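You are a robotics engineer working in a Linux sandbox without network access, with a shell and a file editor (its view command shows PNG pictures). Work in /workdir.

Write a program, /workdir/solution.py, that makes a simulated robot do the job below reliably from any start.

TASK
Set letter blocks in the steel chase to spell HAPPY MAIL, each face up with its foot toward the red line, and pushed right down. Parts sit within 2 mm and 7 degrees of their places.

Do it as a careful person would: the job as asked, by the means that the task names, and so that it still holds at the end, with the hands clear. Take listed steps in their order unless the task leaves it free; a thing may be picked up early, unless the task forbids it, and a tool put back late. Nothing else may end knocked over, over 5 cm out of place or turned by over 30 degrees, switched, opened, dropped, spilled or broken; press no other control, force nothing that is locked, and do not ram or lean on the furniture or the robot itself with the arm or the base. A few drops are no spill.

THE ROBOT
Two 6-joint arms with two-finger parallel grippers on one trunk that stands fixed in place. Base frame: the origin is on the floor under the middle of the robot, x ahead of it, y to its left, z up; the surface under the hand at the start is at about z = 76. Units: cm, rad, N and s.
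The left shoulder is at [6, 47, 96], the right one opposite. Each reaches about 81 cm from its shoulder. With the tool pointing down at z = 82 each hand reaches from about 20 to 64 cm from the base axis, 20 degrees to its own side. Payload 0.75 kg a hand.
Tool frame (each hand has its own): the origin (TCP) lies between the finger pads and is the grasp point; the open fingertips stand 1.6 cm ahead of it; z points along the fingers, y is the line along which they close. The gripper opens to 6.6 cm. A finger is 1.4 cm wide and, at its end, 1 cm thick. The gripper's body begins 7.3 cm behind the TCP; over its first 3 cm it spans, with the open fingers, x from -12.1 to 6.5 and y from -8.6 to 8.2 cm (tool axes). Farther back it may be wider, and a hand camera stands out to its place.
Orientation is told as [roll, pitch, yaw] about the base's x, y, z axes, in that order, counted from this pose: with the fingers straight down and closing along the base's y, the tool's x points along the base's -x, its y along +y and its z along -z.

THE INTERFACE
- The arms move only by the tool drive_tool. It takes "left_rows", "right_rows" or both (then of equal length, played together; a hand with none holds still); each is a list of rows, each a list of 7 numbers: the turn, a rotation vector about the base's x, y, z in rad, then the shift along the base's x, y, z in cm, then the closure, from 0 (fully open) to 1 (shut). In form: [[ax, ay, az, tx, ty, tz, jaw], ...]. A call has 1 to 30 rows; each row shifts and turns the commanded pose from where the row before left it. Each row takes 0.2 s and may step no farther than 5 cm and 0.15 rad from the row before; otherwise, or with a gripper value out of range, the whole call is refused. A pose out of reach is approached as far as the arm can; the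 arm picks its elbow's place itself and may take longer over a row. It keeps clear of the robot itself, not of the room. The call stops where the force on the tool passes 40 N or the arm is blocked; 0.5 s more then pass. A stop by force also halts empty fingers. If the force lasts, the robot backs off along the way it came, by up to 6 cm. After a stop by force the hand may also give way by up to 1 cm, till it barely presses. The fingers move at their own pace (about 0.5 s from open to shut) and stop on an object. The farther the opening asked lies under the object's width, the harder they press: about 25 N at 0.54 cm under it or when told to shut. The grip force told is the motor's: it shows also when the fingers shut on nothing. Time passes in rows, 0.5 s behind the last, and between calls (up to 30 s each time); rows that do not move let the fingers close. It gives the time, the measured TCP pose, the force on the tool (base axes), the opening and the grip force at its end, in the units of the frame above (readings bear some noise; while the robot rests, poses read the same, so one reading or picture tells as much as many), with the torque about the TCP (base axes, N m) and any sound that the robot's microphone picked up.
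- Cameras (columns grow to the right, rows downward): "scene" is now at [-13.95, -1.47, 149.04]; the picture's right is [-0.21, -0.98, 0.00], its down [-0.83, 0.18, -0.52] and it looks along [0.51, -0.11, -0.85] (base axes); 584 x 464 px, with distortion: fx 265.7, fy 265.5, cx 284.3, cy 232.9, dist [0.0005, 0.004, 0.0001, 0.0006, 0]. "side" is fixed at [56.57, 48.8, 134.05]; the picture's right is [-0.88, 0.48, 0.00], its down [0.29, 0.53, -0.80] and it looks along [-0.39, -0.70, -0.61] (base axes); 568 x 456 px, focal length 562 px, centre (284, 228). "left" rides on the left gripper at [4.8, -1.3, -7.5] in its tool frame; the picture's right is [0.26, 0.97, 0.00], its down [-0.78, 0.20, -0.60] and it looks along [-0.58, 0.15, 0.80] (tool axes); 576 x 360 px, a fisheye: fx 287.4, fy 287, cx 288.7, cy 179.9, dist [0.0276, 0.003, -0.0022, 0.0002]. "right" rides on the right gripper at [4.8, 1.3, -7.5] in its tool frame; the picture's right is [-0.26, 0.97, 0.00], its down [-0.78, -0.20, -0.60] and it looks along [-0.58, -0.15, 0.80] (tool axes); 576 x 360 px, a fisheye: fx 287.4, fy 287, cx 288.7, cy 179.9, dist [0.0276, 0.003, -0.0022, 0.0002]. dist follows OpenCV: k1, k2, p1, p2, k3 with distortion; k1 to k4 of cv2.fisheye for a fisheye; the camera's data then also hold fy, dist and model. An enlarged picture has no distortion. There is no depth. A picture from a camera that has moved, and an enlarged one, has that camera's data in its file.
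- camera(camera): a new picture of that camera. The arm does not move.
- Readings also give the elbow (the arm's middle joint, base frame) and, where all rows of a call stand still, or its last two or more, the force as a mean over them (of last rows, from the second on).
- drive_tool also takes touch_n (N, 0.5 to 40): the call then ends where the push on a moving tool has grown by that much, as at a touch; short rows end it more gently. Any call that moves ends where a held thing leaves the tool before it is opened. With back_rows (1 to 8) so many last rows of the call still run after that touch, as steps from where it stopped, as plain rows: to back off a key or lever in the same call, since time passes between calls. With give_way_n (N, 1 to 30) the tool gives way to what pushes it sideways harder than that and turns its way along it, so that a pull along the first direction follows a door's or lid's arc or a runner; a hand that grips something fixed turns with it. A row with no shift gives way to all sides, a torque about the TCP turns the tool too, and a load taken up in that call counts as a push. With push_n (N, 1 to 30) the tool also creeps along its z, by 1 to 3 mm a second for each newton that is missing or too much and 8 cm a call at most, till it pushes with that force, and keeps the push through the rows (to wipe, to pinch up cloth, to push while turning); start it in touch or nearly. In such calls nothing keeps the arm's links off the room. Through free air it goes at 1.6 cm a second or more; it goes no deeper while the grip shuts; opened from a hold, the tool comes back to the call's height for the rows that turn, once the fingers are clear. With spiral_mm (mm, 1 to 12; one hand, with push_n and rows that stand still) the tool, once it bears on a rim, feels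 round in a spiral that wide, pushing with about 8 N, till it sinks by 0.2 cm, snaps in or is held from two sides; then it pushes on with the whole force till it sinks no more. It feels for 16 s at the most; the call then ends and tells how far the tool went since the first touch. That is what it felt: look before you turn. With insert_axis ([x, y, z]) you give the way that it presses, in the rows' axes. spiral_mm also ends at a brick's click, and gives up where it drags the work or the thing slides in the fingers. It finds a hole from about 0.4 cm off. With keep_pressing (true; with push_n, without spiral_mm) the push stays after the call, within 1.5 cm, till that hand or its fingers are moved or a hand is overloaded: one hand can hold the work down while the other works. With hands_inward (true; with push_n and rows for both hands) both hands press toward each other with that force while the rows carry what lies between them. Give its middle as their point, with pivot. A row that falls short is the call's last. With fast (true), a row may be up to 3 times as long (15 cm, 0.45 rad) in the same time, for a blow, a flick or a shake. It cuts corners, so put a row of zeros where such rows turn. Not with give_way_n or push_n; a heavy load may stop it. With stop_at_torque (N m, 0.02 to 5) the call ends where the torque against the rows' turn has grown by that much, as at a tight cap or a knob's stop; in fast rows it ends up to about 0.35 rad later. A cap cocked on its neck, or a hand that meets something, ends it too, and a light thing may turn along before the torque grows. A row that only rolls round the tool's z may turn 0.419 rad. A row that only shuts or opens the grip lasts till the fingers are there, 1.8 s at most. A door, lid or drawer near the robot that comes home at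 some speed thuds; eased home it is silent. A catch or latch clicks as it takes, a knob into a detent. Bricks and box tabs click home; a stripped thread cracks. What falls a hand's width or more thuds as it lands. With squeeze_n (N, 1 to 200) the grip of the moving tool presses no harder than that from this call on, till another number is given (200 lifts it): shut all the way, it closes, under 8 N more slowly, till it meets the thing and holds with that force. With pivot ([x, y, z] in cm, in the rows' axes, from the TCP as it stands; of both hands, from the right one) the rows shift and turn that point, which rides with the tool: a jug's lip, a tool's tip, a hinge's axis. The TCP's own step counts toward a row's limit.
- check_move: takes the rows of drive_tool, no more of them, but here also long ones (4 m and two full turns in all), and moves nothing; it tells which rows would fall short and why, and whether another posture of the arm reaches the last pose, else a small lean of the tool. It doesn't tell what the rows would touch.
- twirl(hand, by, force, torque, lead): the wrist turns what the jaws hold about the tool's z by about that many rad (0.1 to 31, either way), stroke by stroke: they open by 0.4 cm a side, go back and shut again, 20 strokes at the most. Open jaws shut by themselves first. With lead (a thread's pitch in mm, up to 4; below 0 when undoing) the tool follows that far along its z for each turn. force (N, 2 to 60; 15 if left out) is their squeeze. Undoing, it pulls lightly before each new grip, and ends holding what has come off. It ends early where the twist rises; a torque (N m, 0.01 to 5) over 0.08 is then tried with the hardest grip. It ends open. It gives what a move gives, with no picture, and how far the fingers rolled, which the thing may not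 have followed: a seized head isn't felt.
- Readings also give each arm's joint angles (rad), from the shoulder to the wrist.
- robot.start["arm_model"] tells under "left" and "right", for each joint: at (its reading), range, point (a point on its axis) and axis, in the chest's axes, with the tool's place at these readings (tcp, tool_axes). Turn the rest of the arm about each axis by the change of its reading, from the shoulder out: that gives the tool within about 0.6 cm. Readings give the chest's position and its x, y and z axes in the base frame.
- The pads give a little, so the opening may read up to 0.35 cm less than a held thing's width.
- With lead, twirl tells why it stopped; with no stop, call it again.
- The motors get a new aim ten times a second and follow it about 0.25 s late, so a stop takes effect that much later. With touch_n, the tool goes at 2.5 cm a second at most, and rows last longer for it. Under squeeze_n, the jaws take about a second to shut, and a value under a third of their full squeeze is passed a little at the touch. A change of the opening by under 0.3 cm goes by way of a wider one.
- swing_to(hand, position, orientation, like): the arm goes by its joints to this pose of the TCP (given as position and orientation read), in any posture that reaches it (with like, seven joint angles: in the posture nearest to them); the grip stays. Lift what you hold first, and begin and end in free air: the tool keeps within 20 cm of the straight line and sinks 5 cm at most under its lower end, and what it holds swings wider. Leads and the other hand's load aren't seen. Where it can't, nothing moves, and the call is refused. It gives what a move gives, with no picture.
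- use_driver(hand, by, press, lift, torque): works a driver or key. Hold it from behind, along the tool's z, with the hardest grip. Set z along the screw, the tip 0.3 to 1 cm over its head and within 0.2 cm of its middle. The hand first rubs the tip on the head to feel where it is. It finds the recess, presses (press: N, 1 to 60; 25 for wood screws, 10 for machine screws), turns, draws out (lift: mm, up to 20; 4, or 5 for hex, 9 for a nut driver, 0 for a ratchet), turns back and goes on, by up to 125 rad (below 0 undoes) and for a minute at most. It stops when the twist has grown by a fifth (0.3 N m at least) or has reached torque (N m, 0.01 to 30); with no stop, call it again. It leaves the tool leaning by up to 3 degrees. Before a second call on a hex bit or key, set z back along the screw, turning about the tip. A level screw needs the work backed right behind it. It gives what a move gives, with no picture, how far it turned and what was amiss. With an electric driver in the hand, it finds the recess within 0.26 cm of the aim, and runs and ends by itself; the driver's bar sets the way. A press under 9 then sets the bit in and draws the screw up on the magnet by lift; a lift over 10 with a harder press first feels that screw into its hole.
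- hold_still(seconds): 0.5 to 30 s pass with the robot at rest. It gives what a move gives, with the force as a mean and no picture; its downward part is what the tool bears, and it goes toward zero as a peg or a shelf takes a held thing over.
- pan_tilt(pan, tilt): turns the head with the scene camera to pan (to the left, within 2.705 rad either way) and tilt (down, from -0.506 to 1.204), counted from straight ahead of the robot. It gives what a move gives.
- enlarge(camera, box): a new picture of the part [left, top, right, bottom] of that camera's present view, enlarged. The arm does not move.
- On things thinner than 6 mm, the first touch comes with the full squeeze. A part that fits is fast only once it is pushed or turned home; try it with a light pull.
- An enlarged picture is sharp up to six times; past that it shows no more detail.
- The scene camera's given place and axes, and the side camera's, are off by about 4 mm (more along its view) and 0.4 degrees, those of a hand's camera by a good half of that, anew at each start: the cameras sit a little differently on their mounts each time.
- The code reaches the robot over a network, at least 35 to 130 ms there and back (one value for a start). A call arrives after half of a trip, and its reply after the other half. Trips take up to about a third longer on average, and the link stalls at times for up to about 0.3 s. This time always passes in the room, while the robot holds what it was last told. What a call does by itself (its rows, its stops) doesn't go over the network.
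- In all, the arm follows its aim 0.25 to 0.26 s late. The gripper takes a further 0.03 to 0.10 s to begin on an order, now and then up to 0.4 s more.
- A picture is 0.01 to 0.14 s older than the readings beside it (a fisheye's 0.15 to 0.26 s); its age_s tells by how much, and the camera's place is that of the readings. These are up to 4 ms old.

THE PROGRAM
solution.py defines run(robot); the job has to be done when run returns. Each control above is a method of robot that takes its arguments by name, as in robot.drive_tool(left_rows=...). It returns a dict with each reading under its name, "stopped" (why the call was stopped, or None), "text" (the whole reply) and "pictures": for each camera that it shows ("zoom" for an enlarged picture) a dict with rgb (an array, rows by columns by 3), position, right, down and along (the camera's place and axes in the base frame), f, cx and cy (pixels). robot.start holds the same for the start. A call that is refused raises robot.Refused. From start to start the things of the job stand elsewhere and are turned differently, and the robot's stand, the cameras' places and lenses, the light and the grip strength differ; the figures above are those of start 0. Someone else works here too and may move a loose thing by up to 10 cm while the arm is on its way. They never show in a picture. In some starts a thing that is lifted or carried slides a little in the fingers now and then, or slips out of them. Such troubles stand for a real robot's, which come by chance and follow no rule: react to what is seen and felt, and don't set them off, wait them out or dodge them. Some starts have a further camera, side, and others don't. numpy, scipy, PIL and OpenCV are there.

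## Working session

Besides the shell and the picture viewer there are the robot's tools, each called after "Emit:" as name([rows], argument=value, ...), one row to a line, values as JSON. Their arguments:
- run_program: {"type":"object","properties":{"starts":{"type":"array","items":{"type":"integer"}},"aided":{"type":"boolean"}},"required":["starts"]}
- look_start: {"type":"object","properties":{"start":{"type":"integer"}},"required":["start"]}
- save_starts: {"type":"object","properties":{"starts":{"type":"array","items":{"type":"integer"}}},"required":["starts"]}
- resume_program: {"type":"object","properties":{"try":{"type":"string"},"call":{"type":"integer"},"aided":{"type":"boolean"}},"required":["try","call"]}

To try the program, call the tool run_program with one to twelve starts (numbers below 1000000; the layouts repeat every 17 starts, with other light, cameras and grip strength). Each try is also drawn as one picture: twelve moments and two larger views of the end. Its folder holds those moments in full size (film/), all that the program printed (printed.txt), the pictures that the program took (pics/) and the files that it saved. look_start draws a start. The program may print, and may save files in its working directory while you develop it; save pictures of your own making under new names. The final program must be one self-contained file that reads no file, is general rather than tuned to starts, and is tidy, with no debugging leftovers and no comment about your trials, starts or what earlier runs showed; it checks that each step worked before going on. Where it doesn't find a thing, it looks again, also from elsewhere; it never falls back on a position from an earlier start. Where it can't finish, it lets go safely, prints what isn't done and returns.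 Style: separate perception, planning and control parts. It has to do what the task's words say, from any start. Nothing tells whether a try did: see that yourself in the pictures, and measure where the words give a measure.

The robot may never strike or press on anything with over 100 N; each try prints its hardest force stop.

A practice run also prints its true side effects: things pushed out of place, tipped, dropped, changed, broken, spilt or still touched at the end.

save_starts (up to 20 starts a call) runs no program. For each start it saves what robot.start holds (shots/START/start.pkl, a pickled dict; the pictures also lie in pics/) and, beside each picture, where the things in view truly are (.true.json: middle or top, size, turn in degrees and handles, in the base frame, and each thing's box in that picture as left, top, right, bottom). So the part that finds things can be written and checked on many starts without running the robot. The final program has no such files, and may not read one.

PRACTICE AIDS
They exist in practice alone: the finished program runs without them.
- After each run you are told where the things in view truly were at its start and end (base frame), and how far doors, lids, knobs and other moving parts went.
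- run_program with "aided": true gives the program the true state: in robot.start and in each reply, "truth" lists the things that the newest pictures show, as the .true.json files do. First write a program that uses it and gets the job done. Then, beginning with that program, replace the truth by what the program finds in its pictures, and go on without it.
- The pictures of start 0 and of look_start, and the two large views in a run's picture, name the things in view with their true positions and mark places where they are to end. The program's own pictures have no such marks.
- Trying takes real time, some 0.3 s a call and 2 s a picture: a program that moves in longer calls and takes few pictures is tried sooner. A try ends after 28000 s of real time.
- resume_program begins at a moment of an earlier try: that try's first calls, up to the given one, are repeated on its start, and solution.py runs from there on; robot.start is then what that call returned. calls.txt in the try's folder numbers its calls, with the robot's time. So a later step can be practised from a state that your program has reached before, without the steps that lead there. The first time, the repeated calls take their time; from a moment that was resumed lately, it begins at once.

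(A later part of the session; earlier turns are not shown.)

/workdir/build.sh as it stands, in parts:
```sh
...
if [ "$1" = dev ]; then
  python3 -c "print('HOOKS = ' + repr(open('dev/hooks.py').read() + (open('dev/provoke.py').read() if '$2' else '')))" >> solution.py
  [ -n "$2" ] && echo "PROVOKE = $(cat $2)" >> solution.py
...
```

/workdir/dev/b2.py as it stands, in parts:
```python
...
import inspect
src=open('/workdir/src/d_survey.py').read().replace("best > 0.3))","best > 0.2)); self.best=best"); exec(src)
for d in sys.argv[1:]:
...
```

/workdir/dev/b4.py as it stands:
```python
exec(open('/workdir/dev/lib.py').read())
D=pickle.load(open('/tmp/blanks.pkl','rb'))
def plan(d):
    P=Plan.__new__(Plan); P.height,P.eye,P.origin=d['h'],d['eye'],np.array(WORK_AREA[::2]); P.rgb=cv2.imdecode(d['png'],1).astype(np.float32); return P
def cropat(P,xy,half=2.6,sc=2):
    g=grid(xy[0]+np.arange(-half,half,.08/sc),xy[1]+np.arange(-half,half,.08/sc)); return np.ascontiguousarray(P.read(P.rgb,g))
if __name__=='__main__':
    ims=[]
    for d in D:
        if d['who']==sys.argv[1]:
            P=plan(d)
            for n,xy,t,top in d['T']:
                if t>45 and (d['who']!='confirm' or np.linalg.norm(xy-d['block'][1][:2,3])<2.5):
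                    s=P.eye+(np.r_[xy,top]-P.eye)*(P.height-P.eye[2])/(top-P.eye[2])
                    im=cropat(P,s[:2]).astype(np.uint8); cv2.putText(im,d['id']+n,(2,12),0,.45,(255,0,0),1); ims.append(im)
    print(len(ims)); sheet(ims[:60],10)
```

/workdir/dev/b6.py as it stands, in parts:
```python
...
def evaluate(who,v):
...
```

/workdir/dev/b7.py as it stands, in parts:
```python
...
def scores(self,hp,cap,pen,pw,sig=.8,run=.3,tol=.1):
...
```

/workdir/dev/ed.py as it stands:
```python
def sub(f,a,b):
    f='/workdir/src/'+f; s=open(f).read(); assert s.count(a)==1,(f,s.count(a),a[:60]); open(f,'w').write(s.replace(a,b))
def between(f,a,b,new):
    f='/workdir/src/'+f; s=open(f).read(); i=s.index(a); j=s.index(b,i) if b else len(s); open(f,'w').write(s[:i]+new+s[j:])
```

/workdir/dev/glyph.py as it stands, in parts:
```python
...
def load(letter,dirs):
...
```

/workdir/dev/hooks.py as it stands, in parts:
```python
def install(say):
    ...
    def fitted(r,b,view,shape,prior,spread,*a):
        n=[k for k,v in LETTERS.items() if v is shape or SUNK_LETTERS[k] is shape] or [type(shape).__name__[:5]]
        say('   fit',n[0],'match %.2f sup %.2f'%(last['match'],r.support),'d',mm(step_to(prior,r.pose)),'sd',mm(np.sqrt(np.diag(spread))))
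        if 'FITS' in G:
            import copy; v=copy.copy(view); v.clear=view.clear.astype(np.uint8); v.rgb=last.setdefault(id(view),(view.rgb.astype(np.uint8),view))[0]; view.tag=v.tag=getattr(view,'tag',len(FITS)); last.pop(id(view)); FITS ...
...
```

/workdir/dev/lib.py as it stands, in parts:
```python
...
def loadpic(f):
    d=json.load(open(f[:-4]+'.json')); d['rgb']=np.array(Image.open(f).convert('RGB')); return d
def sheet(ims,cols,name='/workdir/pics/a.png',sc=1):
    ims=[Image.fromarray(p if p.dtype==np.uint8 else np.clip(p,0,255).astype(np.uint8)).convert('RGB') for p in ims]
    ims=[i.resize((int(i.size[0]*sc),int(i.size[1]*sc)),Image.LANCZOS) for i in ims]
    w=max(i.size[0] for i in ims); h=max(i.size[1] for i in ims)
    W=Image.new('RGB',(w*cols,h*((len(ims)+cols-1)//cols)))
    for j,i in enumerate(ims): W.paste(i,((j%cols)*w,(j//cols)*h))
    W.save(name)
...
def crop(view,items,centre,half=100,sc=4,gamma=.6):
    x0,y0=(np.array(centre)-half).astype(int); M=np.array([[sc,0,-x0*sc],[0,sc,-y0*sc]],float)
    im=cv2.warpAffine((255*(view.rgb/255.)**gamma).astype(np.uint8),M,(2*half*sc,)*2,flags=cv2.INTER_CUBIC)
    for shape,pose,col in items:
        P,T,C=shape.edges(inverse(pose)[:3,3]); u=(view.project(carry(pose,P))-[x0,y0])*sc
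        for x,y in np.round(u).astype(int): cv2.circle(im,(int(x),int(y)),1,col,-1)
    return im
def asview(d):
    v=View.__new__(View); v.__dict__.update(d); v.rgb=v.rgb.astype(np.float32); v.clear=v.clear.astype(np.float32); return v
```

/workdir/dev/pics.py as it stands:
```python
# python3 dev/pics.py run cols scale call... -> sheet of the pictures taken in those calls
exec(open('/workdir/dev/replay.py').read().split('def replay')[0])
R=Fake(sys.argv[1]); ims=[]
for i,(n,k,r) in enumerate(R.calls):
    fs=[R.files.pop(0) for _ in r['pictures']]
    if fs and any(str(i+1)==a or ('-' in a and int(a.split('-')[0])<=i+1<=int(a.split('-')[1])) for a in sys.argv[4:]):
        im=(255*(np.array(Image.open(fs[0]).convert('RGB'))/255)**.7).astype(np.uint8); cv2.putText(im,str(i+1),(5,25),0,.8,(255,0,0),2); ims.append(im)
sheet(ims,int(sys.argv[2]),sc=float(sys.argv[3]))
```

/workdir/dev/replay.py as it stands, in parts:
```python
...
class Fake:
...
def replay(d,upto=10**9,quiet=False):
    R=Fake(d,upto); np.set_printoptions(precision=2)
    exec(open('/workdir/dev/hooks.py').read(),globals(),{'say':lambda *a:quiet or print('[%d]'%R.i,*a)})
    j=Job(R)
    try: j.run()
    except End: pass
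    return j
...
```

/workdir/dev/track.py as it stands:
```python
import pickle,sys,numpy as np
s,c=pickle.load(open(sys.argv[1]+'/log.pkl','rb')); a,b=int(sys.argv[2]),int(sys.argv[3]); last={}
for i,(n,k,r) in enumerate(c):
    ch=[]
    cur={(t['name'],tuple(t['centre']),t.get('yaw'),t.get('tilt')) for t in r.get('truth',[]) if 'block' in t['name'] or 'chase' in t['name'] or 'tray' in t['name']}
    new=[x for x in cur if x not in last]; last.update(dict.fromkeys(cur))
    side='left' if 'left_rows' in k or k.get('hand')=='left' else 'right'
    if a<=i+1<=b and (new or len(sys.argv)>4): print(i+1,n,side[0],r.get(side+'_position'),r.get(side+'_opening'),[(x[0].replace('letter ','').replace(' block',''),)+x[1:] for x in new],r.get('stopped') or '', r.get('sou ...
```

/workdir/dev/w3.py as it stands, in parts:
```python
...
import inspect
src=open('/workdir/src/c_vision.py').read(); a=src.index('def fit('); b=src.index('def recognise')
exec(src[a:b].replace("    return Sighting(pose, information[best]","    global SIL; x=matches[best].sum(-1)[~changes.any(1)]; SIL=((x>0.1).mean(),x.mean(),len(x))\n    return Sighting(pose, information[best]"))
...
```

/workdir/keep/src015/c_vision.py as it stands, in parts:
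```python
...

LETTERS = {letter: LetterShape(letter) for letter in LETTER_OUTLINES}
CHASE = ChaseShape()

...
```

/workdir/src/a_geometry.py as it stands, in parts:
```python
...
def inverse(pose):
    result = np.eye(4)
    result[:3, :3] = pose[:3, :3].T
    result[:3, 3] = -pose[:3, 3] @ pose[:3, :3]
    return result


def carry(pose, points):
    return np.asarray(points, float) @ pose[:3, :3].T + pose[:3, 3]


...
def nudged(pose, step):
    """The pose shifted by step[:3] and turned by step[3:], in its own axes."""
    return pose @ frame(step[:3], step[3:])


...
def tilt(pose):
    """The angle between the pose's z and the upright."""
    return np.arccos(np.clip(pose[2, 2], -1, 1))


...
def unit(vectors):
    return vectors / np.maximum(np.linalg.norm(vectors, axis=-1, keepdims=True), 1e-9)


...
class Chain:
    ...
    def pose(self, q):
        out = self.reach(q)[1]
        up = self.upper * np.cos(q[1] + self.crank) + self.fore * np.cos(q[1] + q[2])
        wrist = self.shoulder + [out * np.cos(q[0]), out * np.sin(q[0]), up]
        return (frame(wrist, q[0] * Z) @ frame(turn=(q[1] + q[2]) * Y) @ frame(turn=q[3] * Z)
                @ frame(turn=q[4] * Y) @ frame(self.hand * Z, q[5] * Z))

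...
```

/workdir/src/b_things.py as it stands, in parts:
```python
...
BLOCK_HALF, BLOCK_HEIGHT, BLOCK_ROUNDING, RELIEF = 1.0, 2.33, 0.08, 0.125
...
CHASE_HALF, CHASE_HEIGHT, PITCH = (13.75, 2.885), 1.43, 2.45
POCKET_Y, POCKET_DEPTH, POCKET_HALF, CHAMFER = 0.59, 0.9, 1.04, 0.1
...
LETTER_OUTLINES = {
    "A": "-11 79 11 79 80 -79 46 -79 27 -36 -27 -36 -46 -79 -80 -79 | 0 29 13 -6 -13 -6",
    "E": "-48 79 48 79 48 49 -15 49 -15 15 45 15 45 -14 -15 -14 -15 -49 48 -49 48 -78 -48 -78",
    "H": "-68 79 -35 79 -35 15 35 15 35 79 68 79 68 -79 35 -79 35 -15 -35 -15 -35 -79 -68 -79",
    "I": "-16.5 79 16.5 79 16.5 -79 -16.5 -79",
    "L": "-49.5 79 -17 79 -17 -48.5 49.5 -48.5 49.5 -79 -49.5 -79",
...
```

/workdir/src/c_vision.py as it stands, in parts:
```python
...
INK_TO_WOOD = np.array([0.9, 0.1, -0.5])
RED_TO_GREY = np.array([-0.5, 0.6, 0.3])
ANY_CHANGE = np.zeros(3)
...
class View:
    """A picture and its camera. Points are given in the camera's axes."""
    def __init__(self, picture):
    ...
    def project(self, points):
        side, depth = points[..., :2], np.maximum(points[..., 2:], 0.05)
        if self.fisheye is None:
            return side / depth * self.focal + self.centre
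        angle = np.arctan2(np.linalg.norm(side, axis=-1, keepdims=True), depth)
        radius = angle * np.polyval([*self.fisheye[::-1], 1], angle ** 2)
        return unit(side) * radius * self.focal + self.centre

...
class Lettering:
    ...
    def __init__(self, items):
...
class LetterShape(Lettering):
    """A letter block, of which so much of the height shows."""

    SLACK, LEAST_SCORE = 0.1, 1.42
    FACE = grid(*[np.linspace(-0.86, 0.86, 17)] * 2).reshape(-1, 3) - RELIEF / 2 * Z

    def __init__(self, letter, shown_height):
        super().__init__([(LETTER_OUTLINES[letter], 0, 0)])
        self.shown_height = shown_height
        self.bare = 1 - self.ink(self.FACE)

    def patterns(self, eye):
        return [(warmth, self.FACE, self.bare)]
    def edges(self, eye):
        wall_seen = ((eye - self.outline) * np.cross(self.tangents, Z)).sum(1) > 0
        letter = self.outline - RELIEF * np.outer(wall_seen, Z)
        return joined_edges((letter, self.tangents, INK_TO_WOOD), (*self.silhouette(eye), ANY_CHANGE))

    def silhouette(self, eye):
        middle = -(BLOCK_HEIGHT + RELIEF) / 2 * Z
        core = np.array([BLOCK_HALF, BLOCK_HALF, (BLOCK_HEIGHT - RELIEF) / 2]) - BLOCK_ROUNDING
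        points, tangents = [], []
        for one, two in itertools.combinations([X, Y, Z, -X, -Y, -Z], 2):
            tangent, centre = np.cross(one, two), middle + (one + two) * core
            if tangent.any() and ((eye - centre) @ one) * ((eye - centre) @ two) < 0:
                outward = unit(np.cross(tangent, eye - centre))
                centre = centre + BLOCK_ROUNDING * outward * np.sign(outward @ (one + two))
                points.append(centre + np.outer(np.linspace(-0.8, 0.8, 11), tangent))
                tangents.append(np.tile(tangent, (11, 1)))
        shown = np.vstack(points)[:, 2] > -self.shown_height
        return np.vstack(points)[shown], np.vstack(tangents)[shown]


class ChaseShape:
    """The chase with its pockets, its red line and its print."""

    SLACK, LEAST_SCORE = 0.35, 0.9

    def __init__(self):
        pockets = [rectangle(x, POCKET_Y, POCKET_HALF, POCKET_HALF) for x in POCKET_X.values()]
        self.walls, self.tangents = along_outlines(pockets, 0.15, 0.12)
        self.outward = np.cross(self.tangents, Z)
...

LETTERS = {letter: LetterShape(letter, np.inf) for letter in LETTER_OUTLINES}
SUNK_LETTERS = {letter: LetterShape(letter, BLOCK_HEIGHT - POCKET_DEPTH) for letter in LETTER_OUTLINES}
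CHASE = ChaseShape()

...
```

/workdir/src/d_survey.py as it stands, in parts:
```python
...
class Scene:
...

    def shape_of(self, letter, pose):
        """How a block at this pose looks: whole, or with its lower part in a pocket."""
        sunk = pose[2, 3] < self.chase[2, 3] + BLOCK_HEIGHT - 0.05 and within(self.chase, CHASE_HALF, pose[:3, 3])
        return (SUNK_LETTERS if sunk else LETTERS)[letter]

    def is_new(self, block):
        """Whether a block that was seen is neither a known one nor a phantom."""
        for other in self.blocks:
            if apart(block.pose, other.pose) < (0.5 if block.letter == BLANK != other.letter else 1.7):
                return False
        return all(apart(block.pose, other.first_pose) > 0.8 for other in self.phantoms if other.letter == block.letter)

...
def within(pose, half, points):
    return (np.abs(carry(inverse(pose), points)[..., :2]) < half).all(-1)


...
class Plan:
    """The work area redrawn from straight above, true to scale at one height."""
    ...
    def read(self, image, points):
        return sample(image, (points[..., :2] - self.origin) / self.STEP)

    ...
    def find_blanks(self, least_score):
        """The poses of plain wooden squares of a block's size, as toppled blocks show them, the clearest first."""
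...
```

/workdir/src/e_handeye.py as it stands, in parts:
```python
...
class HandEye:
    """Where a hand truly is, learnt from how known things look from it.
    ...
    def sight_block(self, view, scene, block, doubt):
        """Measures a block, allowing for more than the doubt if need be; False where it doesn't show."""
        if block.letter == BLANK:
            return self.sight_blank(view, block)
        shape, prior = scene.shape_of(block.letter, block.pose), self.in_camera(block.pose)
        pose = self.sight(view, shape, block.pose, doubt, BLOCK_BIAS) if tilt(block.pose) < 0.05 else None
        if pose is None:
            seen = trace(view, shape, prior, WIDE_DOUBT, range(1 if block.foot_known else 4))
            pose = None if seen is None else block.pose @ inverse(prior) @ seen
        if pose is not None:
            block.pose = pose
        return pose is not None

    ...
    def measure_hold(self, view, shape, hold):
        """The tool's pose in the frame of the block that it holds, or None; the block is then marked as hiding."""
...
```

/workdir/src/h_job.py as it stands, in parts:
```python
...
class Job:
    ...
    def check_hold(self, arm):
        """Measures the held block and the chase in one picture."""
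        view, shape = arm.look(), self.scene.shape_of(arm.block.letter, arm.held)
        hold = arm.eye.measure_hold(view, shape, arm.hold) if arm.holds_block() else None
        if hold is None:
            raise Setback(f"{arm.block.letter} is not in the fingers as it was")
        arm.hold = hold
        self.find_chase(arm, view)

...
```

```bash
cd /workdir; cat > dev/i1.py <<'E'
exec(open('/workdir/dev/lib.py').read())
D=pickle.load(open('/tmp/hold_%s.pkl'%sys.argv[1],'rb')); ims=[]
for r in D:
    if str(r['call']) in sys.argv[2:]:
        v=asview(r['view']); sh=(SUNK_LETTERS if r['sunk'] else LETTERS)[r['letter']]; p=r['mount']@inverse(r['result'])
        ims.append(crop(v,[(sh,p,(0,255,0))],v.project(carry(p,-0.7*Z)),110,2))
sheet(ims,3)
E
python3 dev/i1.py 021_start39 526 528 530 539 559 570
```

```text
(no output)
```

View /workdir/pics/a.png

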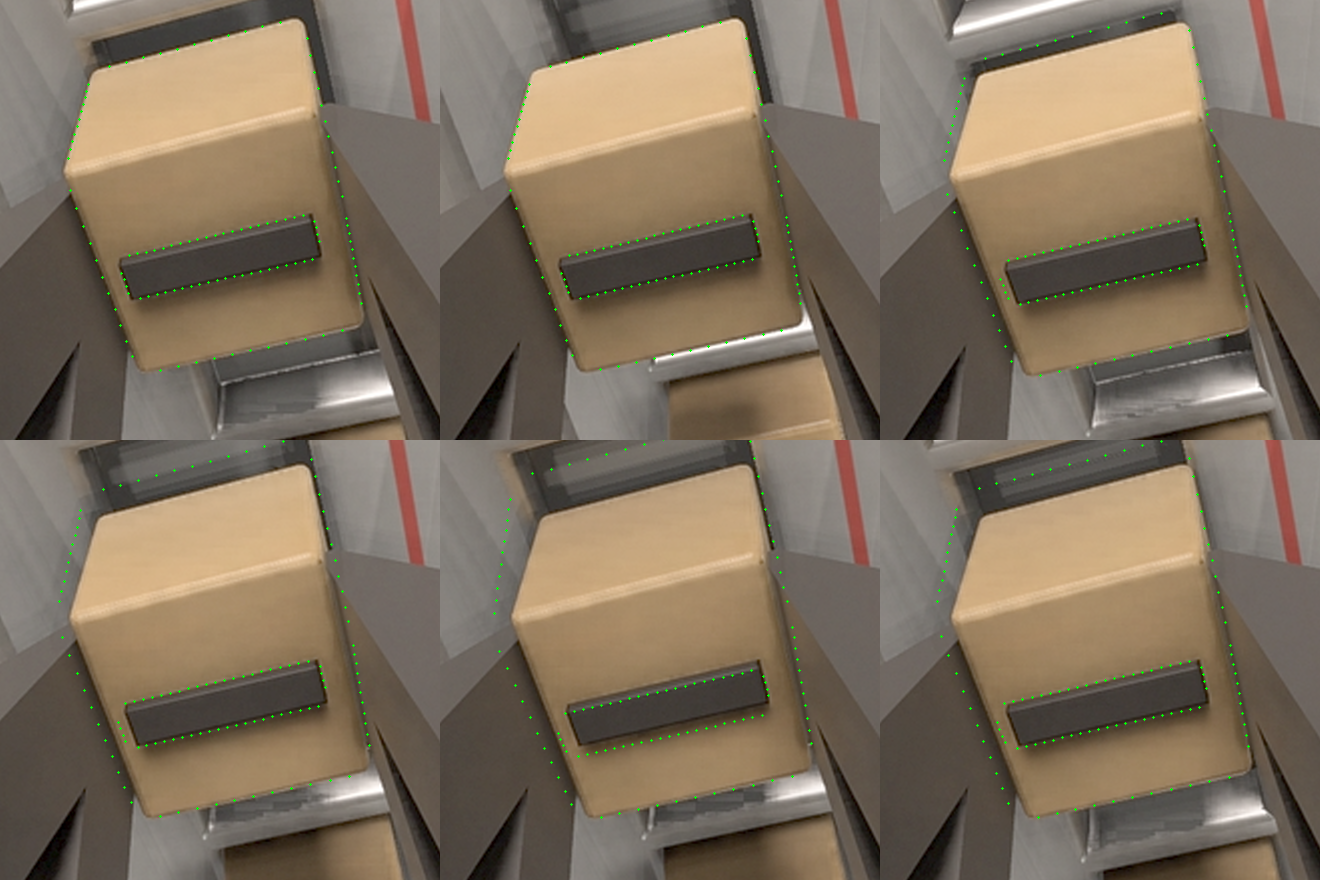

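```bash
cd /workdir; python3 - <<'E'
exec(open('dev/ed.py').read())
f='c_vision.py'
sub(f,'''RED_TO_GREY =''','''WOOD_TO_STEEL = np.array([-0.8, 0.0, 0.8])
RED_TO_GREY =''')
sub(f,'''    SLACK, LEAST_SCORE = 0.1, 1.42
''','''    SLACK, LEAST_SCORE, RIM_CHANGE = 0.1, 1.42, ANY_CHANGE
''')
sub(f,'def __init__(self, letter, shown_height):','def __init__(self, letter, shown_height=np.inf):')
sub(f,'(*self.silhouette(eye), ANY_CHANGE))','(*self.silhouette(eye), self.RIM_CHANGE))')
sub(f,'''    def silhouette(self, eye):
''','''    def silhouette(self, eye):
        """Points on the block's outline as the eye sees it, and its directions there, with the wood to the left."""
''')
sub(f,'itertools.combinations([X, Y, Z, -X, -Y, -Z], 2)','itertools.permutations([X, Y, Z, -X, -Y, -Z], 2)')
sub(f,'((eye - centre) @ one) * ((eye - centre) @ two) < 0:','(eye - centre) @ one > 0 > (eye - centre) @ two:')
sub(f,'''                outward = unit(np.cross(tangent, eye - centre))
                centre = centre + BLOCK_ROUNDING * outward * np.sign(outward @ (one + two))
''','''                centre = centre + BLOCK_ROUNDING * unit(np.cross(tangent, eye - centre))
''')
sub(f,'''class ChaseShape:''','''class HeldShape(LetterShape):
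    """A block in the fingers over the chase, where its wood stands out from the steel."""

    LEAST_SCORE, RIM_CHANGE = 1.3, WOOD_TO_STEEL

    def patterns(self, eye):
        points, tangents = self.silhouette(eye)
        outward = unit(np.cross(tangents, eye - points))
        band = np.vstack([points + way * outward for way in (-0.25, -0.1, 0.1, 0.25)])
        return [(warmth, np.vstack([self.FACE, band]), np.r_[self.bare, np.repeat([1, 0], len(band) // 2)])]


class ChaseShape:''')
sub(f,'''LETTERS = {letter: LetterShape(letter, np.inf) for letter in LETTER_OUTLINES}
SUNK_LETTERS = {letter: LetterShape(letter, BLOCK_HEIGHT - POCKET_DEPTH) for letter in LETTER_OUTLINES}
''','''LETTERS = {letter: LetterShape(letter) for letter in LETTER_OUTLINES}
''')
f='d_survey.py'
between(f,'    def shape_of(','    def is_new','''    def shown_height(self, pose):
        """How much shows of a block at this pose: all, or what a pocket leaves."""
        sunk = pose[2, 3] < self.chase[2, 3] + BLOCK_HEIGHT - 0.05 and within(self.chase, CHASE_HALF, pose[:3, 3])
        return BLOCK_HEIGHT - POCKET_DEPTH if sunk else np.inf

''')
sub('e_handeye.py','scene.shape_of(block.letter, block.pose)','LetterShape(block.letter, scene.shown_height(block.pose))')
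sub('h_job.py','self.scene.shape_of(arm.block.letter, arm.held)','HeldShape(arm.block.letter, self.scene.shown_height(arm.held))')
s=open('dev/hooks.py').read()
s=s.replace("n=[k for k,v in LETTERS.items() if v is shape or SUNK_LETTERS[k] is shape] or","n=[k for k,v in LETTERS.items() if np.array_equal(v.outline,getattr(shape,'outline',0))] or")
open('dev/hooks.py','w').write(s)
E
cat > dev/i2.py <<'E'
exec(open('/workdir/dev/lib.py').read())
import collections
_s=search; _f=fit; last={}
def search(*a):
    r=_s(*a); last['m']=r[1]; return r
def fit(*a):
    r=_f(*a); last['s']=r.support; return r
rng=np.random.default_rng(1); e=HandEye.__new__(HandEye); S=collections.defaultdict(list)
for n in sys.argv[1:]:
  for r in pickle.load(open('/tmp/hold_%s.pkl'%n,'rb')):
    if r['result'] is None: continue
    e.mount=r['mount']; L=r['letter']; h=BLOCK_HEIGHT-POCKET_DEPTH if r['sunk'] else np.inf
    blk=r['tool']@inverse(r['result'])
    if blk[0,3]>38: continue
    for K in (LetterShape,HeldShape):
        sh=K(L,h); out=[]; sc=[]
        for k in range(4):
            o=slice(None) if abs(r['hold'][1,1])>0.7 else [1,0,2]
            st=np.r_[np.array([.12,.03,.12])[o],np.array([.01,.05,.01])[o]]*rng.normal(size=6)*(k>0)
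            hold=inverse(nudged(inverse(r['hold']),st))
            x=e.measure_hold(asview(r['view']),sh,hold); sc.append((last['m'],last['s']))
            if x is not None: out.append(np.r_[carry(inverse(x),-BLOCK_HEIGHT*Z)*10,np.degrees(tilt(r['tool']@inverse(x)))])
        out=np.array(out); S[L,K.__name__].append((np.ptp(out[:,:3],axis=0).max() if len(out) else 9,4-len(out),*np.min(sc,0)))
        if L=='I' and len(out) and K is HeldShape and r['truth']: print(r['call'],out.mean(0).round(1),'ptp %.1f'%np.ptp(out[:,:3],axis=0).max(),'true tilt',r['truth'][0]['tilt'],np.min(sc,0).round(2))
for k,v in sorted(S.items()):
    v=np.array(v); print(k,len(v),'ptp50/90/max',np.percentile(v[:,0],[50,90,100]).round(2),'none',v[:,1].sum(),'min m,s',v[:,2:].min(0).round(2),'minsum %.2f'%v[:,2:].sum(1).min())
E
timeout 560 python3 dev/i2.py 021_start39 021_start19
```

```text
496 [ 3.7  0.1 29.7  0.3] ptp 0.1 true tilt 0 [0.94 0.94]
521 [ 2.3  0.1 28.6  0.4] ptp 0.0 true tilt 1 [0.9 1. ]
524 [ 2.3  0.1 28.5  0.2] ptp 0.1 true tilt 0 [0.97 0.99]
526 [ 2.3  0.1 28.5  0.5] ptp 0.1 true tilt 0 [0.97 1.  ]
528 [ 2.3  0.1 28.6  0.5] ptp 0.1 true tilt 0 [0.95 1.  ]
530 [ 2.3  0.1 28.5  0.3] ptp 0.1 true tilt 0 [0.97 1.  ]
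535 [ 2.2  0.  28.6  2.2] ptp 0.1 true tilt 2 [0.96 1.  ]
537 [ 2.3  0.1 28.5  2.1] ptp 0.0 true tilt 2 [0.93 1.  ]
539 [ 2.3  0.1 28.5  4.3] ptp 0.1 true tilt 4 [0.97 1.  ]
548 [ 2.3  0.2 28.5  4.8] ptp 0.1 true tilt 5 [0.96 1.  ]
550 [ 2.3  0.1 28.5  4.9] ptp 0.2 true tilt 5 [0.9  0.95]
553 [ 2.3  0.1 28.4  4.4] ptp 0.1 true tilt 4 [0.97 1.  ]
559 [ 2.3  0.1 28.5  7.5] ptp 0.1 true tilt 8 [0.96 0.96]
561 [ 2.3  0.2 28.4  7.6] ptp 0.1 true tilt 8 [0.88 0.93]
565 [ 2.3  0.1 28.4  5.7] ptp 0.1 true tilt 6 [0.95 1.  ]
570 [ 2.3  0.1 28.4  4.3] ptp 0.1 true tilt 4 [0.97 1.  ]
572 [ 2.3  0.2 28.4  4.5] ptp 0.1 true tilt 4 [0.89 1.  ]
575 [ 2.3  0.2 28.4  3.6] ptp 0.1 true tilt 4 [0.97 1.  ]
580 [ 2.3  0.2 28.4  4.3] ptp 0.0 true tilt 4 [0.96 1.  ]
582 [ 2.3  0.1 28.4  4.3] ptp 0.1 true tilt 4 [0.89 0.92]
584 [ 2.3  0.1 28.4  4.1] ptp 0.1 true tilt 4 [0.97 1.  ]
589 [ 2.3  0.1 28.4  4.4] ptp 0.1 true tilt 4 [0.96 1.  ]
591 [ 2.3  0.2 28.4  4.7] ptp 0.0 true tilt 5 [0.89 1.  ]
593 [ 2.3  0.1 28.4  1.9] ptp 0.1 true tilt 2 [0.97 1.  ]
600 [ 2.7  0.4 28.1  2.5] ptp 0.5 true tilt 3 [0.96 0.98]
602 [ 2.3  0.1 28.5  3. ] ptp 0.1 true tilt 3 [0.96 1.  ]
604 [ 2.4  0.2 28.2  3.1] ptp 0.1 true tilt 3 [0.95 0.9 ]
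636 [ 5.   0.2 29.3  0.1] ptp 0.0 true tilt 0 [0.91 0.94]
638 [ 5.   0.2 29.2  2.2] ptp 0.0 true tilt 2 [0.9  0.95]
643 [ 4.8  0.  29.4  0.7] ptp 0.2 true tilt 0 [0.92 1.  ]
645 [ 4.6  0.1 29.5  3.4] ptp 0.4 true tilt 2 [0.93 1.  ]
406 [ 4.6  0.1 29.3  2.2] ptp 0.2 true tilt 0 [0.95 0.92]
408 [ 4.9  0.1 29.1  0.7] ptp 0.3 true tilt 2 [0.95 0.89]
429 [ 3.1  0.1 30.5  0.5] ptp 0.1 true tilt 0 [0.9  0.94]
431 [ 3.1  0.1 30.5  0.2] ptp 0.0 true tilt 0 [0.95 0.95]
434 [ 3.4  0.3 30.5  1. ] ptp 0.4 true tilt 1 [0.87 0.98]
436 [ 3.   0.1 30.6  0.3] ptp 0.1 true tilt 1 [0.95 0.98]
438 [ 3.1  0.1 30.6  0.2] ptp 0.2 true tilt 0 [0.94 0.95]
441 [ 3.4  0.3 30.5  1.3] ptp 0.3 true tilt 0 [0.86 1.  ]
443 [ 3.4  0.4 30.4  0.8] ptp 0.2 true tilt 0 [0.88 1.  ]
('A', 'HeldShape') 16 ptp50/90/max [0.11 0.23 0.69] none 0.0 min m,s [0.74 0.82] minsum 1.62
('A', 'LetterShape') 16 ptp50/90/max [0.07 0.42 0.81] none 0.0 min m,s [0.88 0.84] minsum 1.74
('H', 'HeldShape') 8 ptp50/90/max [0.36 0.73 1.17] none 0.0 min m,s [0.93 0.9 ] minsum 1.84
('H', 'LetterShape') 8 ptp50/90/max [0.09 0.72 1.27] none 0.0 min m,s [0.97 0.93] minsum 1.91
('I', 'HeldShape') 40 ptp50/90/max [0.09 0.29 0.53] none 0.0 min m,s [0.86 0.89] minsum 1.81
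('I', 'LetterShape') 40 ptp50/90/max [0.94 2.99 4.12] none 0.0 min m,s [0.9  0.93] minsum 1.90
('L', 'HeldShape') 6 ptp50/90/max [0.09 0.26 0.29] none 0.0 min m,s [0.81 0.89] minsum 1.79
('L', 'LetterShape') 6 ptp50/90/max [0.11 0.26 0.37] none 0.0 min m,s [0.95 0.98] minsum 1.93
('M', 'HeldShape') 8 ptp50/90/max [0.1  0.26 0.41] none 0.0 min m,s [0.83 0.81] minsum 1.65
('M', 'LetterShape') 8 ptp50/90/max [0.07 0.16 0.23] none 0.0 min m,s [0.9  0.77] minsum 1.68
('P', 'HeldShape') 21 ptp50/90/max [0.07 0.29 0.95] none 0.0 min m,s [0.81 0.84] minsum 1.66
('P', 'LetterShape') 21 ptp50/90/max [0.06 0.28 0.9 ] none 0.0 min m,s [0.94 0.85] minsum 1.80
('Y', 'HeldShape') 13 ptp50/90/max [0.11 0.68 1.57] none 0.0 min m,s [0.77 0.81] minsum 1.64
('Y', 'LetterShape') 13 ptp50/90/max [0.08 1.46 2.05] none 0.0 min m,s [0.96 0.91] minsum 1.89
```

```bash
cd /workdir; python3 - <<'E'
import re,glob,collections,numpy as np
S=collections.defaultdict(list)
for f in sorted(glob.glob('runs/01[5-9]*/diag.txt')+glob.glob('runs/02*/diag.txt')):
    for m in re.finditer(r'SEAT (\d) (\w) \[(.*?)\]',open(f).read()): S['HAPPY MAIL'[int(m[1])]].append(np.array(m[3].split(),float))
np.set_printoptions(precision=2,suppress=True,linewidth=200)
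for k,v in S.items():
    v=np.array(v); print(k,len(v),'z mean %.2f sd %.2f min %.2f max %.2f'%(v[:,2].mean(),v[:,2].std(),v[:,2].min(),v[:,2].max()),'xy max %.2f'%np.linalg.norm(v[:,:2],axis=1).max(),'ang max %.1f'%np.linalg.norm(v[:,3:],axis=1).max())
E
grep -h "right down" runs/*/printed.txt | sort | uniq -c; f=runs/021_start39/diag.txt; n=$(grep -n "did not get down beside L" $f | head -1 | cut -d: -f1); sed -n "$((n-11)),$((n))p" $f | cut -c1-150;  python3 dev/track.py runs/021_start39 652 660 | cut -c1-150
```

```text
H 33 z mean -0.28 sd 0.50 min -1.62 max 0.51 xy max 0.84 ang max 1.4
A 60 z mean -0.26 sd 0.40 min -1.15 max 0.52 xy max 1.12 ang max 2.3
P 63 z mean -0.42 sd 0.38 min -1.29 max 0.33 xy max 0.85 ang max 1.7
Y 31 z mean -0.30 sd 0.35 min -0.76 max 0.34 xy max 0.83 ang max 1.1
M 32 z mean -0.28 sd 0.30 min -1.01 max 0.27 xy max 0.70 ang max 1.5
I 29 z mean -0.31 sd 0.43 min -1.14 max 0.52 xy max 1.17 ang max 1.8
L 29 z mean -0.32 sd 0.25 min -0.86 max 0.19 xy max 0.56 ang max 0.9
      1 H is not right down
[649]   block moved [ 0.1  -0.04 -0.57  0.12 -0.29 -0.25]
[649]   SEAT 8 r [ 0.1  -0.04 -0.57  0.12 -0.29 -0.25]
[649] TRANSFER L left Grip(quarter=0, lean=np.float64(0.0), depth=1.05, opening=3.0) None 3.5 [42.92 20.84 78.73]
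[653]     go l [42.94 20.49 83.23] off mm [ 1.93 -0.81  0.01] deg [-0.2   0.01  0.28] 
[654]     go l [42.94 20.49 82.52] off mm [ 2.   -1.41  1.62] deg [ 0.02 -0.06  0.01] 
[655]   opening 3.0 2.99
[656]    fit L match 0.98 sup 1.00 d [ 1.68  1.18 -0.33  0.38 -0.32 -0.08] sd [2.39 2.54 1.27 1.22 1.21 2.33]
[656]   block moved [ 0.65  0.39 -0.01  0.    0.   -0.08]
[657]     go l [42.99 20.43 80.92] off mm [ 0.4  -0.34  1.19] deg [-0.2  -0.13  0.04] 
[657]   settled [ 0.4  -0.34  1.19]
[658]     go l [42.99 20.43 79.42] off mm [ 1.64 -1.66  6.26] deg [-0.16 -0.49 -0.03] CONTACT
[658] PRINT Looking again: the fingers did not get down beside L
658 drive_tool l [43.1, 19.75, 80.12] 2.94 [('e', (43.7, -1.2, 77.6), -77.0, 0)]  
659 drive_tool l [43.04, 19.58, 83.33] 2.99 [('a', (45.4, 19.4, 77.4), -87.0, 90)]  
```

```bash
cd /workdir; f=runs/021_start39/diag.txt; awk -F'[][]' '$2>=790 && $2<=935' $f | grep "BLANKS\|FACE\|EXAM\|PRINT\|SURVEY" | cut -c1-140 | head -40; python3 dev/pics.py runs/021_start39 3 0.8 239 793-815
```

```text
[796]   BLANKS []
[796] SURVEY chase [34.3   1.7  77.43] placed {0: 'H', 1: 'A', 2: 'P', 3: 'P', 4: 'Y', 6: 'M', 8: 'I', 9: 'L'} loose OTESR
[799]   BLANKS []
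[802]   BLANKS []
[806]   BLANKS []
[811]   BLANKS [(array([43.36,  0.72]), 12)]
[811] EXAMINE [43.36  0.72 78.73]
[817]   BLANKS []
[817]   FACE None at [43.6  -0.42 77.4 ] [ 0.21 -0.98  0.  ]
[823]   BLANKS []
[823]   FACE None at [44.5   0.96 77.4 ] [0.98 0.21 0.  ]
[827]   BLANKS []
[827]   FACE None at [43.12  1.86 77.4 ] [-0.21  0.98  0.  ]
[832]   BLANKS []
[832]   FACE None at [42.22  0.48 77.4 ] [-0.98 -0.21  0.  ]
[837]   BLANKS []
[841]   BLANKS [(array([43.28,  1.12]), 18)]
[846]   BLANKS []
[849]   BLANKS [(array([34.96, -3.6 ]), 0)]
[849] EXAMINE [35.26 -4.98 79.76]
[852]   BLANKS [(array([34.88,  0.88]), 78), (array([34.88, -7.12]), 0)]
[852]   FACE I at [35.26 -6.15 78.43] [ 0. -1.  0.]
[855]   BLANKS [(array([35.04, -6.8 ]), 0)]
[855] PRINT Looking again: a toppled block is not where it was
[862]   BLANKS []
[862] SURVEY chase [34.3   1.7  77.43] placed {0: 'H', 1: 'A', 2: 'P', 3: 'P', 4: 'Y', 6: 'M', 8: 'I', 9: 'L'} loose OTESR
[865]   BLANKS []
[868]   BLANKS [(array([48.72, -1.92]), 78)]
[868] EXAMINE [48.72 -1.92 78.73]
[873]   BLANKS [(array([51.28, -1.04]), 78)]
[873]   FACE None at [49.86 -2.16 77.4 ] [ 0.98 -0.21  0.  ]
[880]   BLANKS []
[880]   FACE None at [48.96 -0.78 77.4 ] [0.21 0.98 0.  ]
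[885]   BLANKS [(array([48.4 ,  8.72]), 0)]
[885]   FACE None at [47.58 -1.68 77.4 ] [-0.98  0.21  0.  ]
[888]   BLANKS [(array([44.16, -1.68]), 29)]
[888]   FACE None at [48.48 -3.06 77.4 ] [-0.21 -0.98  0.  ]
[892]   BLANKS []
[897]   BLANKS [(array([43.44,  0.8 ]), 18)]
[900]   BLANKS []
```

View /workdir/pics/a.png

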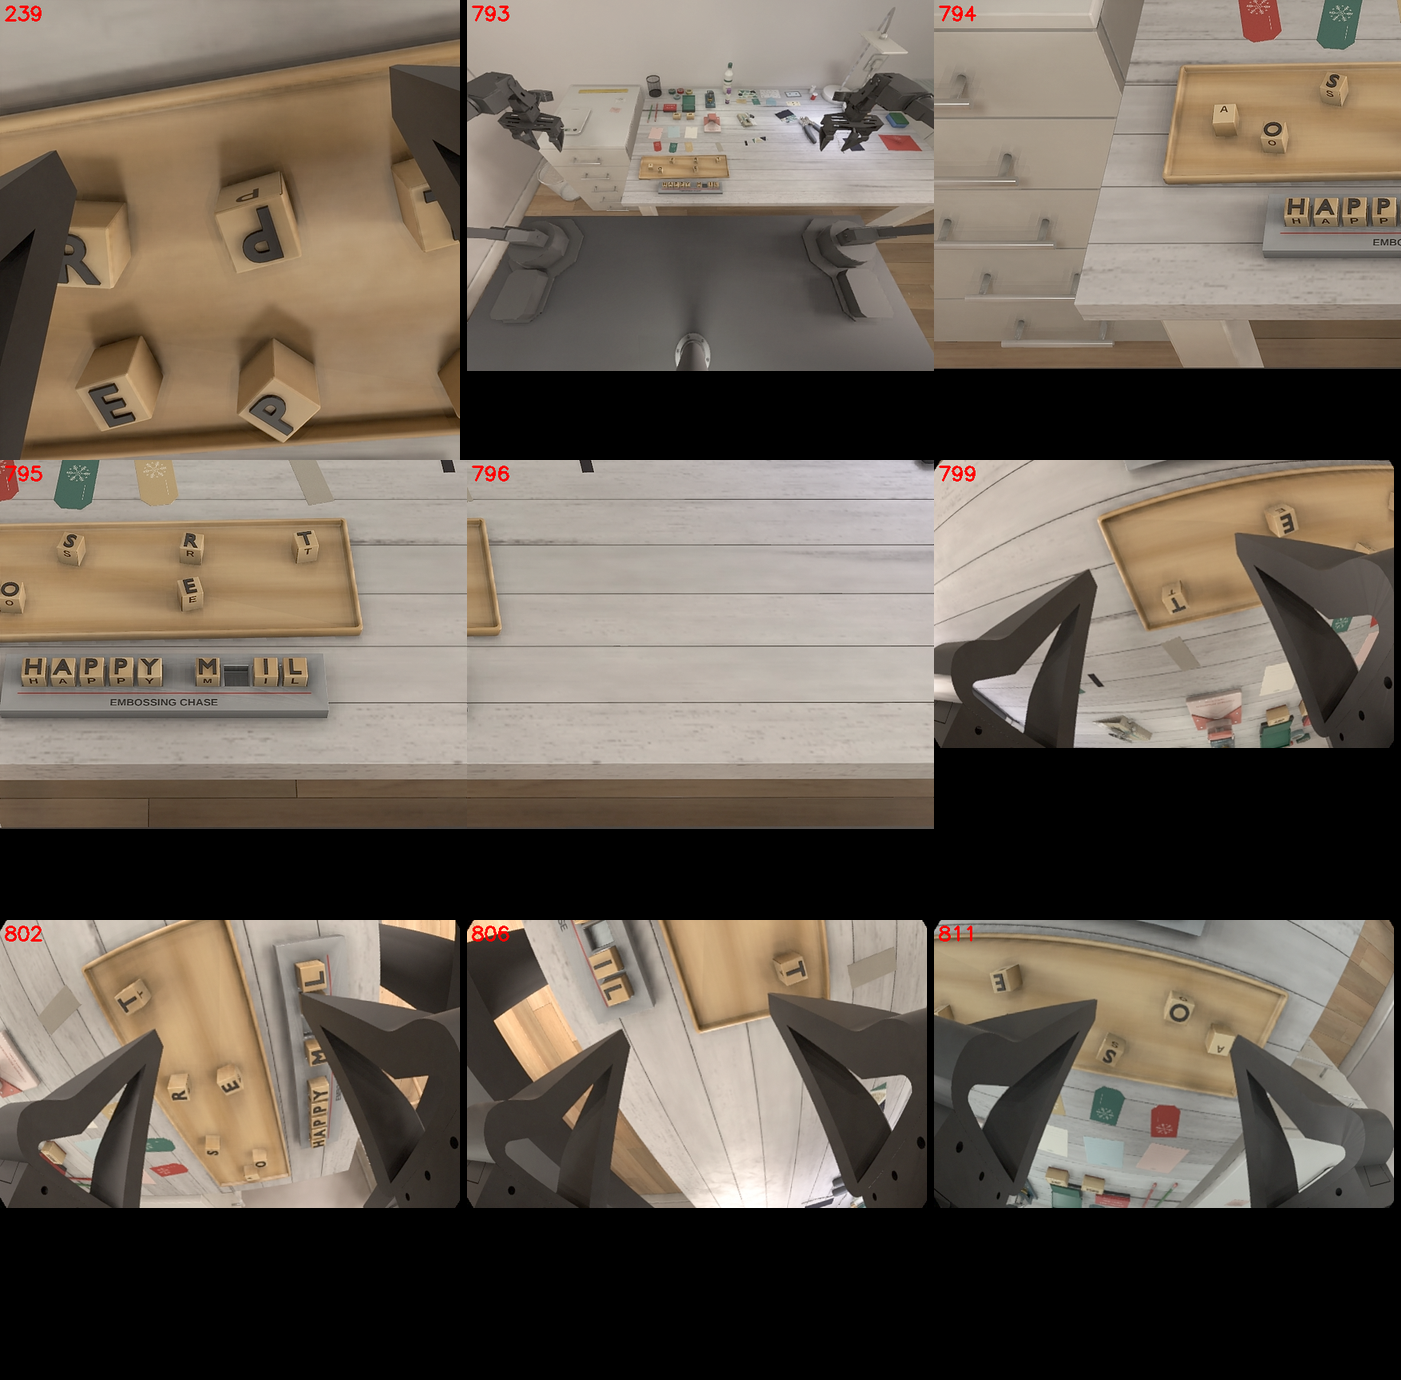

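```bash
cd /workdir; cat dev/b7.py | head -40; python3 - <<'E'
import pickle,collections
D=pickle.load(open('/tmp/blanks.pkl','rb')); print(type(D),len(D)); r=D[0]; print(type(r), r.keys() if hasattr(r,'keys') else [type(x) for x in r])
E
```

```text
exec(open("/workdir/dev/b6.py").read().rsplit("\nif __na",1)[0])
def scores(self,hp,cap,pen,pw,sig=.8,run=.3,tol=.1):
    L=brightness(self.rgb); L=gaussian_filter(L,sig)-gaussian_filter(L,hp)
    shown=cv2.erode((self.rgb!=100).any(-1).astype(np.uint8),np.ones((9,9)))
    x,y,w,h=cv2.boundingRect(shown); L=L[y:y+h,x:x+w]; shown=shown[y:y+h,x:x+w]; rgb=self.rgb[y:y+h,x:x+w]
    slopes = np.dstack(np.gradient(L)[::-1])*shown[...,None]
    patch, yaws = grid(*[self.STEP * np.arange(-20, 21)] * 2), np.radians(np.arange(0, 90, 6))
    S = np.zeros((len(yaws), *L.shape[:2]), np.float32)
    for (number, yaw), quarter in itertools.product(enumerate(yaws), range(4)):
        axes = frame(turn=(yaw + quarter * np.pi / 2) * Z)[:3, :2].astype(np.float32)
        out, along = np.moveaxis(patch @ axes, -1, 0)
        line=np.exp(-(out/.05)**2)*(np.abs(along)<run)
        edge = np.exp(-((out - 1.03) / tol) ** 2) * (np.abs(along) < 0.8)
        inside = np.maximum(np.abs(out), np.abs(along)) < 0.7
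        if quarter<2: sl=np.minimum(np.abs(cv2.filter2D(slopes@axes[:2,0],-1,line/line.sum()))/cap, 1); keep=[sl] if quarter==0 else keep+[sl]
        S[number]+=np.maximum(cv2.filter2D(keep[quarter%2], -1, edge / edge.sum() - pen * inside / inside.sum()),0)**pw/4
    best = S.max(0)**(1/pw) * (gaussian_filter(warmth(rgb), 0.4 / self.STEP) > 0.06)*(gaussian_filter(redness(rgb), 0.4 / self.STEP) < 0.03)
    rows, columns = np.nonzero((best == cv2.dilate(best, np.ones((31, 31)))) & (best > 0.03))
    return sorted([(best[r,c],self.origin+self.STEP*np.array([c+x,r+y])) for r,c in zip(rows,columns)],key=lambda x:-x[0])
if __name__=='__main__':
    for v in eval(sys.argv[2]):
        for who in sys.argv[1].split(): print(v,evaluate(who,v),flush=True)
<class 'list'> 147
<class 'dict'> dict_keys(['id', 'who', 'png', 'eye', 'h', 'T', 'block', 'chase', 'tray'])
```

```bash
cd /workdir; cat dev/b6.py | sed -n 1,30p | cut -c1-220; python3 - <<'E'
exec(open('/workdir/dev/lib.py').read())
import collections
D=pickle.load(open('/tmp/blanks.pkl','rb')); print(collections.Counter(r['who'] for r in D))
exec(open('/workdir/dev/replay.py').read().split('def replay')[0])
R=Fake('runs/021_start39'); ims=[]; V=[]
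for i,(n,k,r) in enumerate(R.calls):
    fs=[R.files.pop(0) for _ in r['pictures']]
    if i+1 in(794,795,796): V.append(View(loadpic(fs[0])))
P=Plan(V,78.4); c=((np.array([45.6,20.2])-P.origin)/P.STEP).astype(int)
sheet([P.rgb[c[1]-35:c[1]+35,c[0]-35:c[0]+35]],1,sc=8); pickle.dump(P.__dict__,open('/tmp/footup.pkl','wb'))
print([p[:2,3] for p in P.find_blanks(0.5)])
E
```

```text
exec(open('/workdir/dev/b4.py').read().split("if __name__")[0])
def scores(self,hp,cap,pen,pw,sig=.8,tol=.1):
    L=np.log(self.rgb+10); L=gaussian_filter(L,(sig,sig,0))-(gaussian_filter(L,(hp,hp,0)) if hp else 0)
    shown=cv2.erode((self.rgb!=100).any(-1).astype(np.uint8),np.ones((7,7)))
    x,y,w,h=cv2.boundingRect(shown); L=L[y:y+h,x:x+w]; shown=shown[y:y+h,x:x+w]; rgb=self.rgb[y:y+h,x:x+w]
    slope_y, slope_x = np.gradient(L, axis=(0, 1))
    patch, yaws = grid(*[self.STEP * np.arange(-20, 21)] * 2), np.radians(np.arange(0, 90, 6))
    S = np.zeros((len(yaws), *L.shape[:2]), np.float32)
    for (number, yaw), quarter in itertools.product(enumerate(yaws), range(4)):
        axes = frame(turn=(yaw + quarter * np.pi / 2) * Z)[:3, :2].astype(np.float32)
        out, along = np.moveaxis(patch @ axes, -1, 0)
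        edge = np.exp(-((out - 1.03) / tol) ** 2) * (np.abs(along) < 0.8)
        inside = np.maximum(np.abs(out), np.abs(along)) < 0.7
        if quarter<2: sl=np.minimum(np.linalg.norm(slope_x * axes[0, 0] + slope_y * axes[1, 0], axis=-1)/cap, 1)*shown; keep=[sl] if quarter==0 else keep+[sl]
        S[number]+=np.maximum(cv2.filter2D(keep[quarter%2], -1, edge / edge.sum() - pen * inside / inside.sum()),0)**pw/4
    best = S.max(0)**(1/pw) * (gaussian_filter(warmth(rgb), 0.4 / self.STEP) > 0.06)*(gaussian_filter(redness(rgb), 0.4 / self.STEP) < 0.03)
    rows, columns = np.nonzero((best == cv2.dilate(best, np.ones((31, 31)))) & (best > 0.03))
    return sorted([(best[r,c],self.origin+self.STEP*np.array([c+x,r+y])) for r,c in zip(rows,columns)],key=lambda x:-x[0])
ids='0:167 0:389 14:98 14:205 14:267 5:38 5:165 5:268 5:511 5:1328'.split()
def sets(who): return [d for d in D if d['who']==who and (who!='head' or d['id'] in ids)][::3 if who=='search' else 1]
def evaluate(who,v):
    TR=[];FA=[]
    for d in sets(who):
        P=plan(d); C=scores(P,*v)
        S=[(P.eye+(np.r_[xy,top]-P.eye)*(P.height-P.eye[2])/(top-P.eye[2]))[:2] for n,xy,t,top in d['T'] if t>45]
        U=[xy for n,xy,t,top in d['T'] if t<=45]
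        for s in S:
            if (P.read(P.rgb,(s+rectangle(0,0,.7,.7))[None])!=100).any(-1).all() and (who!='confirm' or np.linalg.norm(s-d['block'][1][:2,3])<1.5):
                TR.append((max([c for c,xy in C if np.linalg.norm(xy-s)<.6],default=0),d['id']))
        FA.append(max([c for c,xy in C if all(np.linalg.norm(xy-s)>=.6 for s in S) and all(np.linalg.norm(u-xy)>1.7 for u in U)],default=0))
Counter({'confirm': 79, 'head': 40, 'search': 28})
[array([57.2 , 35.92]), array([45.36, 20.16]), array([43.52, 19.84])]
```

View /workdir/pics/a.png

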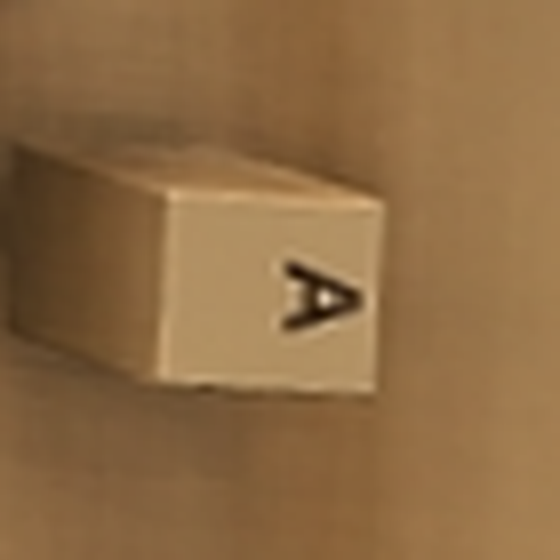

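```bash
cd /workdir; sed -n 31,34p dev/b6.py | cut -c1-250; cat > dev/b8.py <<'E'
src=open("/workdir/dev/b7.py").read().rsplit("\nif __na",1)[0]
src=src.replace("inside = np.maximum(np.abs(out), np.abs(along)) < 0.7","a,b=np.abs(out),np.abs(along); inside={'A':np.maximum(a,b)<.7,'C':(np.maximum(a,b)<.75)&(np.minimum(a,b)>.35),'D':(a<.7)&(b<.75)&(b>.4),'E':(np.maximum(a,b)<.75)&(np.abs(a-b)<.25)}[KIND]")
exec(src)
F=Plan.__new__(Plan); F.__dict__.update(pickle.load(open('/tmp/footup.pkl','rb')))
v=(2.0,.01,.7,.05)
for KIND in sys.argv[1]:
    print(KIND,'footup',[(round(float(c),2),xy) for c,xy in scores(F,*v)[:3]])
    for who in ('head','confirm'): print(' ',evaluate(who,v),flush=True)
E
(timeout 560 python3 dev/b8.py AC > /tmp/o1.txt &) ; timeout 560 python3 dev/b8.py DE > /tmp/o2.txt; sleep 5; cut -c1-330 /tmp/o1.txt /tmp/o2.txt
```

```text
    TR.sort(); FA.sort()
    return '%s T%d low %s med %.2f F top %s med %.2f'%(who[:4],len(TR),' '.join('%.2f'%t[0] for t in TR[:5]),TR[len(TR)//2][0],' '.join('%.2f'%f for f in FA[::-1][:4]),FA[len(FA)//2])
if __name__=='__main__':
    for v in eval(sys.argv[2]):
A footup [(0.6, array([57.2 , 35.92])), (0.57, array([45.36, 20.16])), (0.57, array([43.52, 19.84]))]
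  head T12 low 0.80 0.81 0.81 0.81 0.82 med 0.84 F top 0.64 0.55 0.55 0.54 med 0.54
  conf T38 low 0.53 0.60 0.60 0.62 0.62 med 0.71 F top 0.59 0.58 0.54 0.54 med 0.40
C footup [(0.62, array([45.52, 20.24])), (0.54, array([35.12, -6.96])), (0.52, array([57.2 , 35.92]))]
  head T12 low 0.67 0.68 0.71 0.71 0.71 med 0.73 F top 0.54 0.52 0.52 0.52 med 0.52
  conf T38 low 0.49 0.55 0.56 0.56 0.59 med 0.66 F top 0.57 0.55 0.54 0.51 med 0.37
D footup [(0.63, array([45.44, 20.24])), (0.59, array([57.2 , 35.92])), (0.54, array([35.04, -6.96]))]
  head T12 low 0.80 0.80 0.80 0.81 0.81 med 0.83 F top 0.62 0.54 0.54 0.54 med 0.54
  conf T38 low 0.57 0.58 0.59 0.62 0.62 med 0.68 F top 0.60 0.56 0.54 0.54 med 0.38
E footup [(0.59, array([57.2 , 35.92])), (0.58, array([43.52, 19.84])), (0.56, array([45.44, 20.24]))]
  head T12 low 0.79 0.80 0.80 0.81 0.81 med 0.82 F top 0.63 0.55 0.54 0.54 med 0.53
  conf T38 low 0.00 0.60 0.60 0.61 0.61 med 0.71 F top 0.59 0.57 0.57 0.57 med 0.42
```

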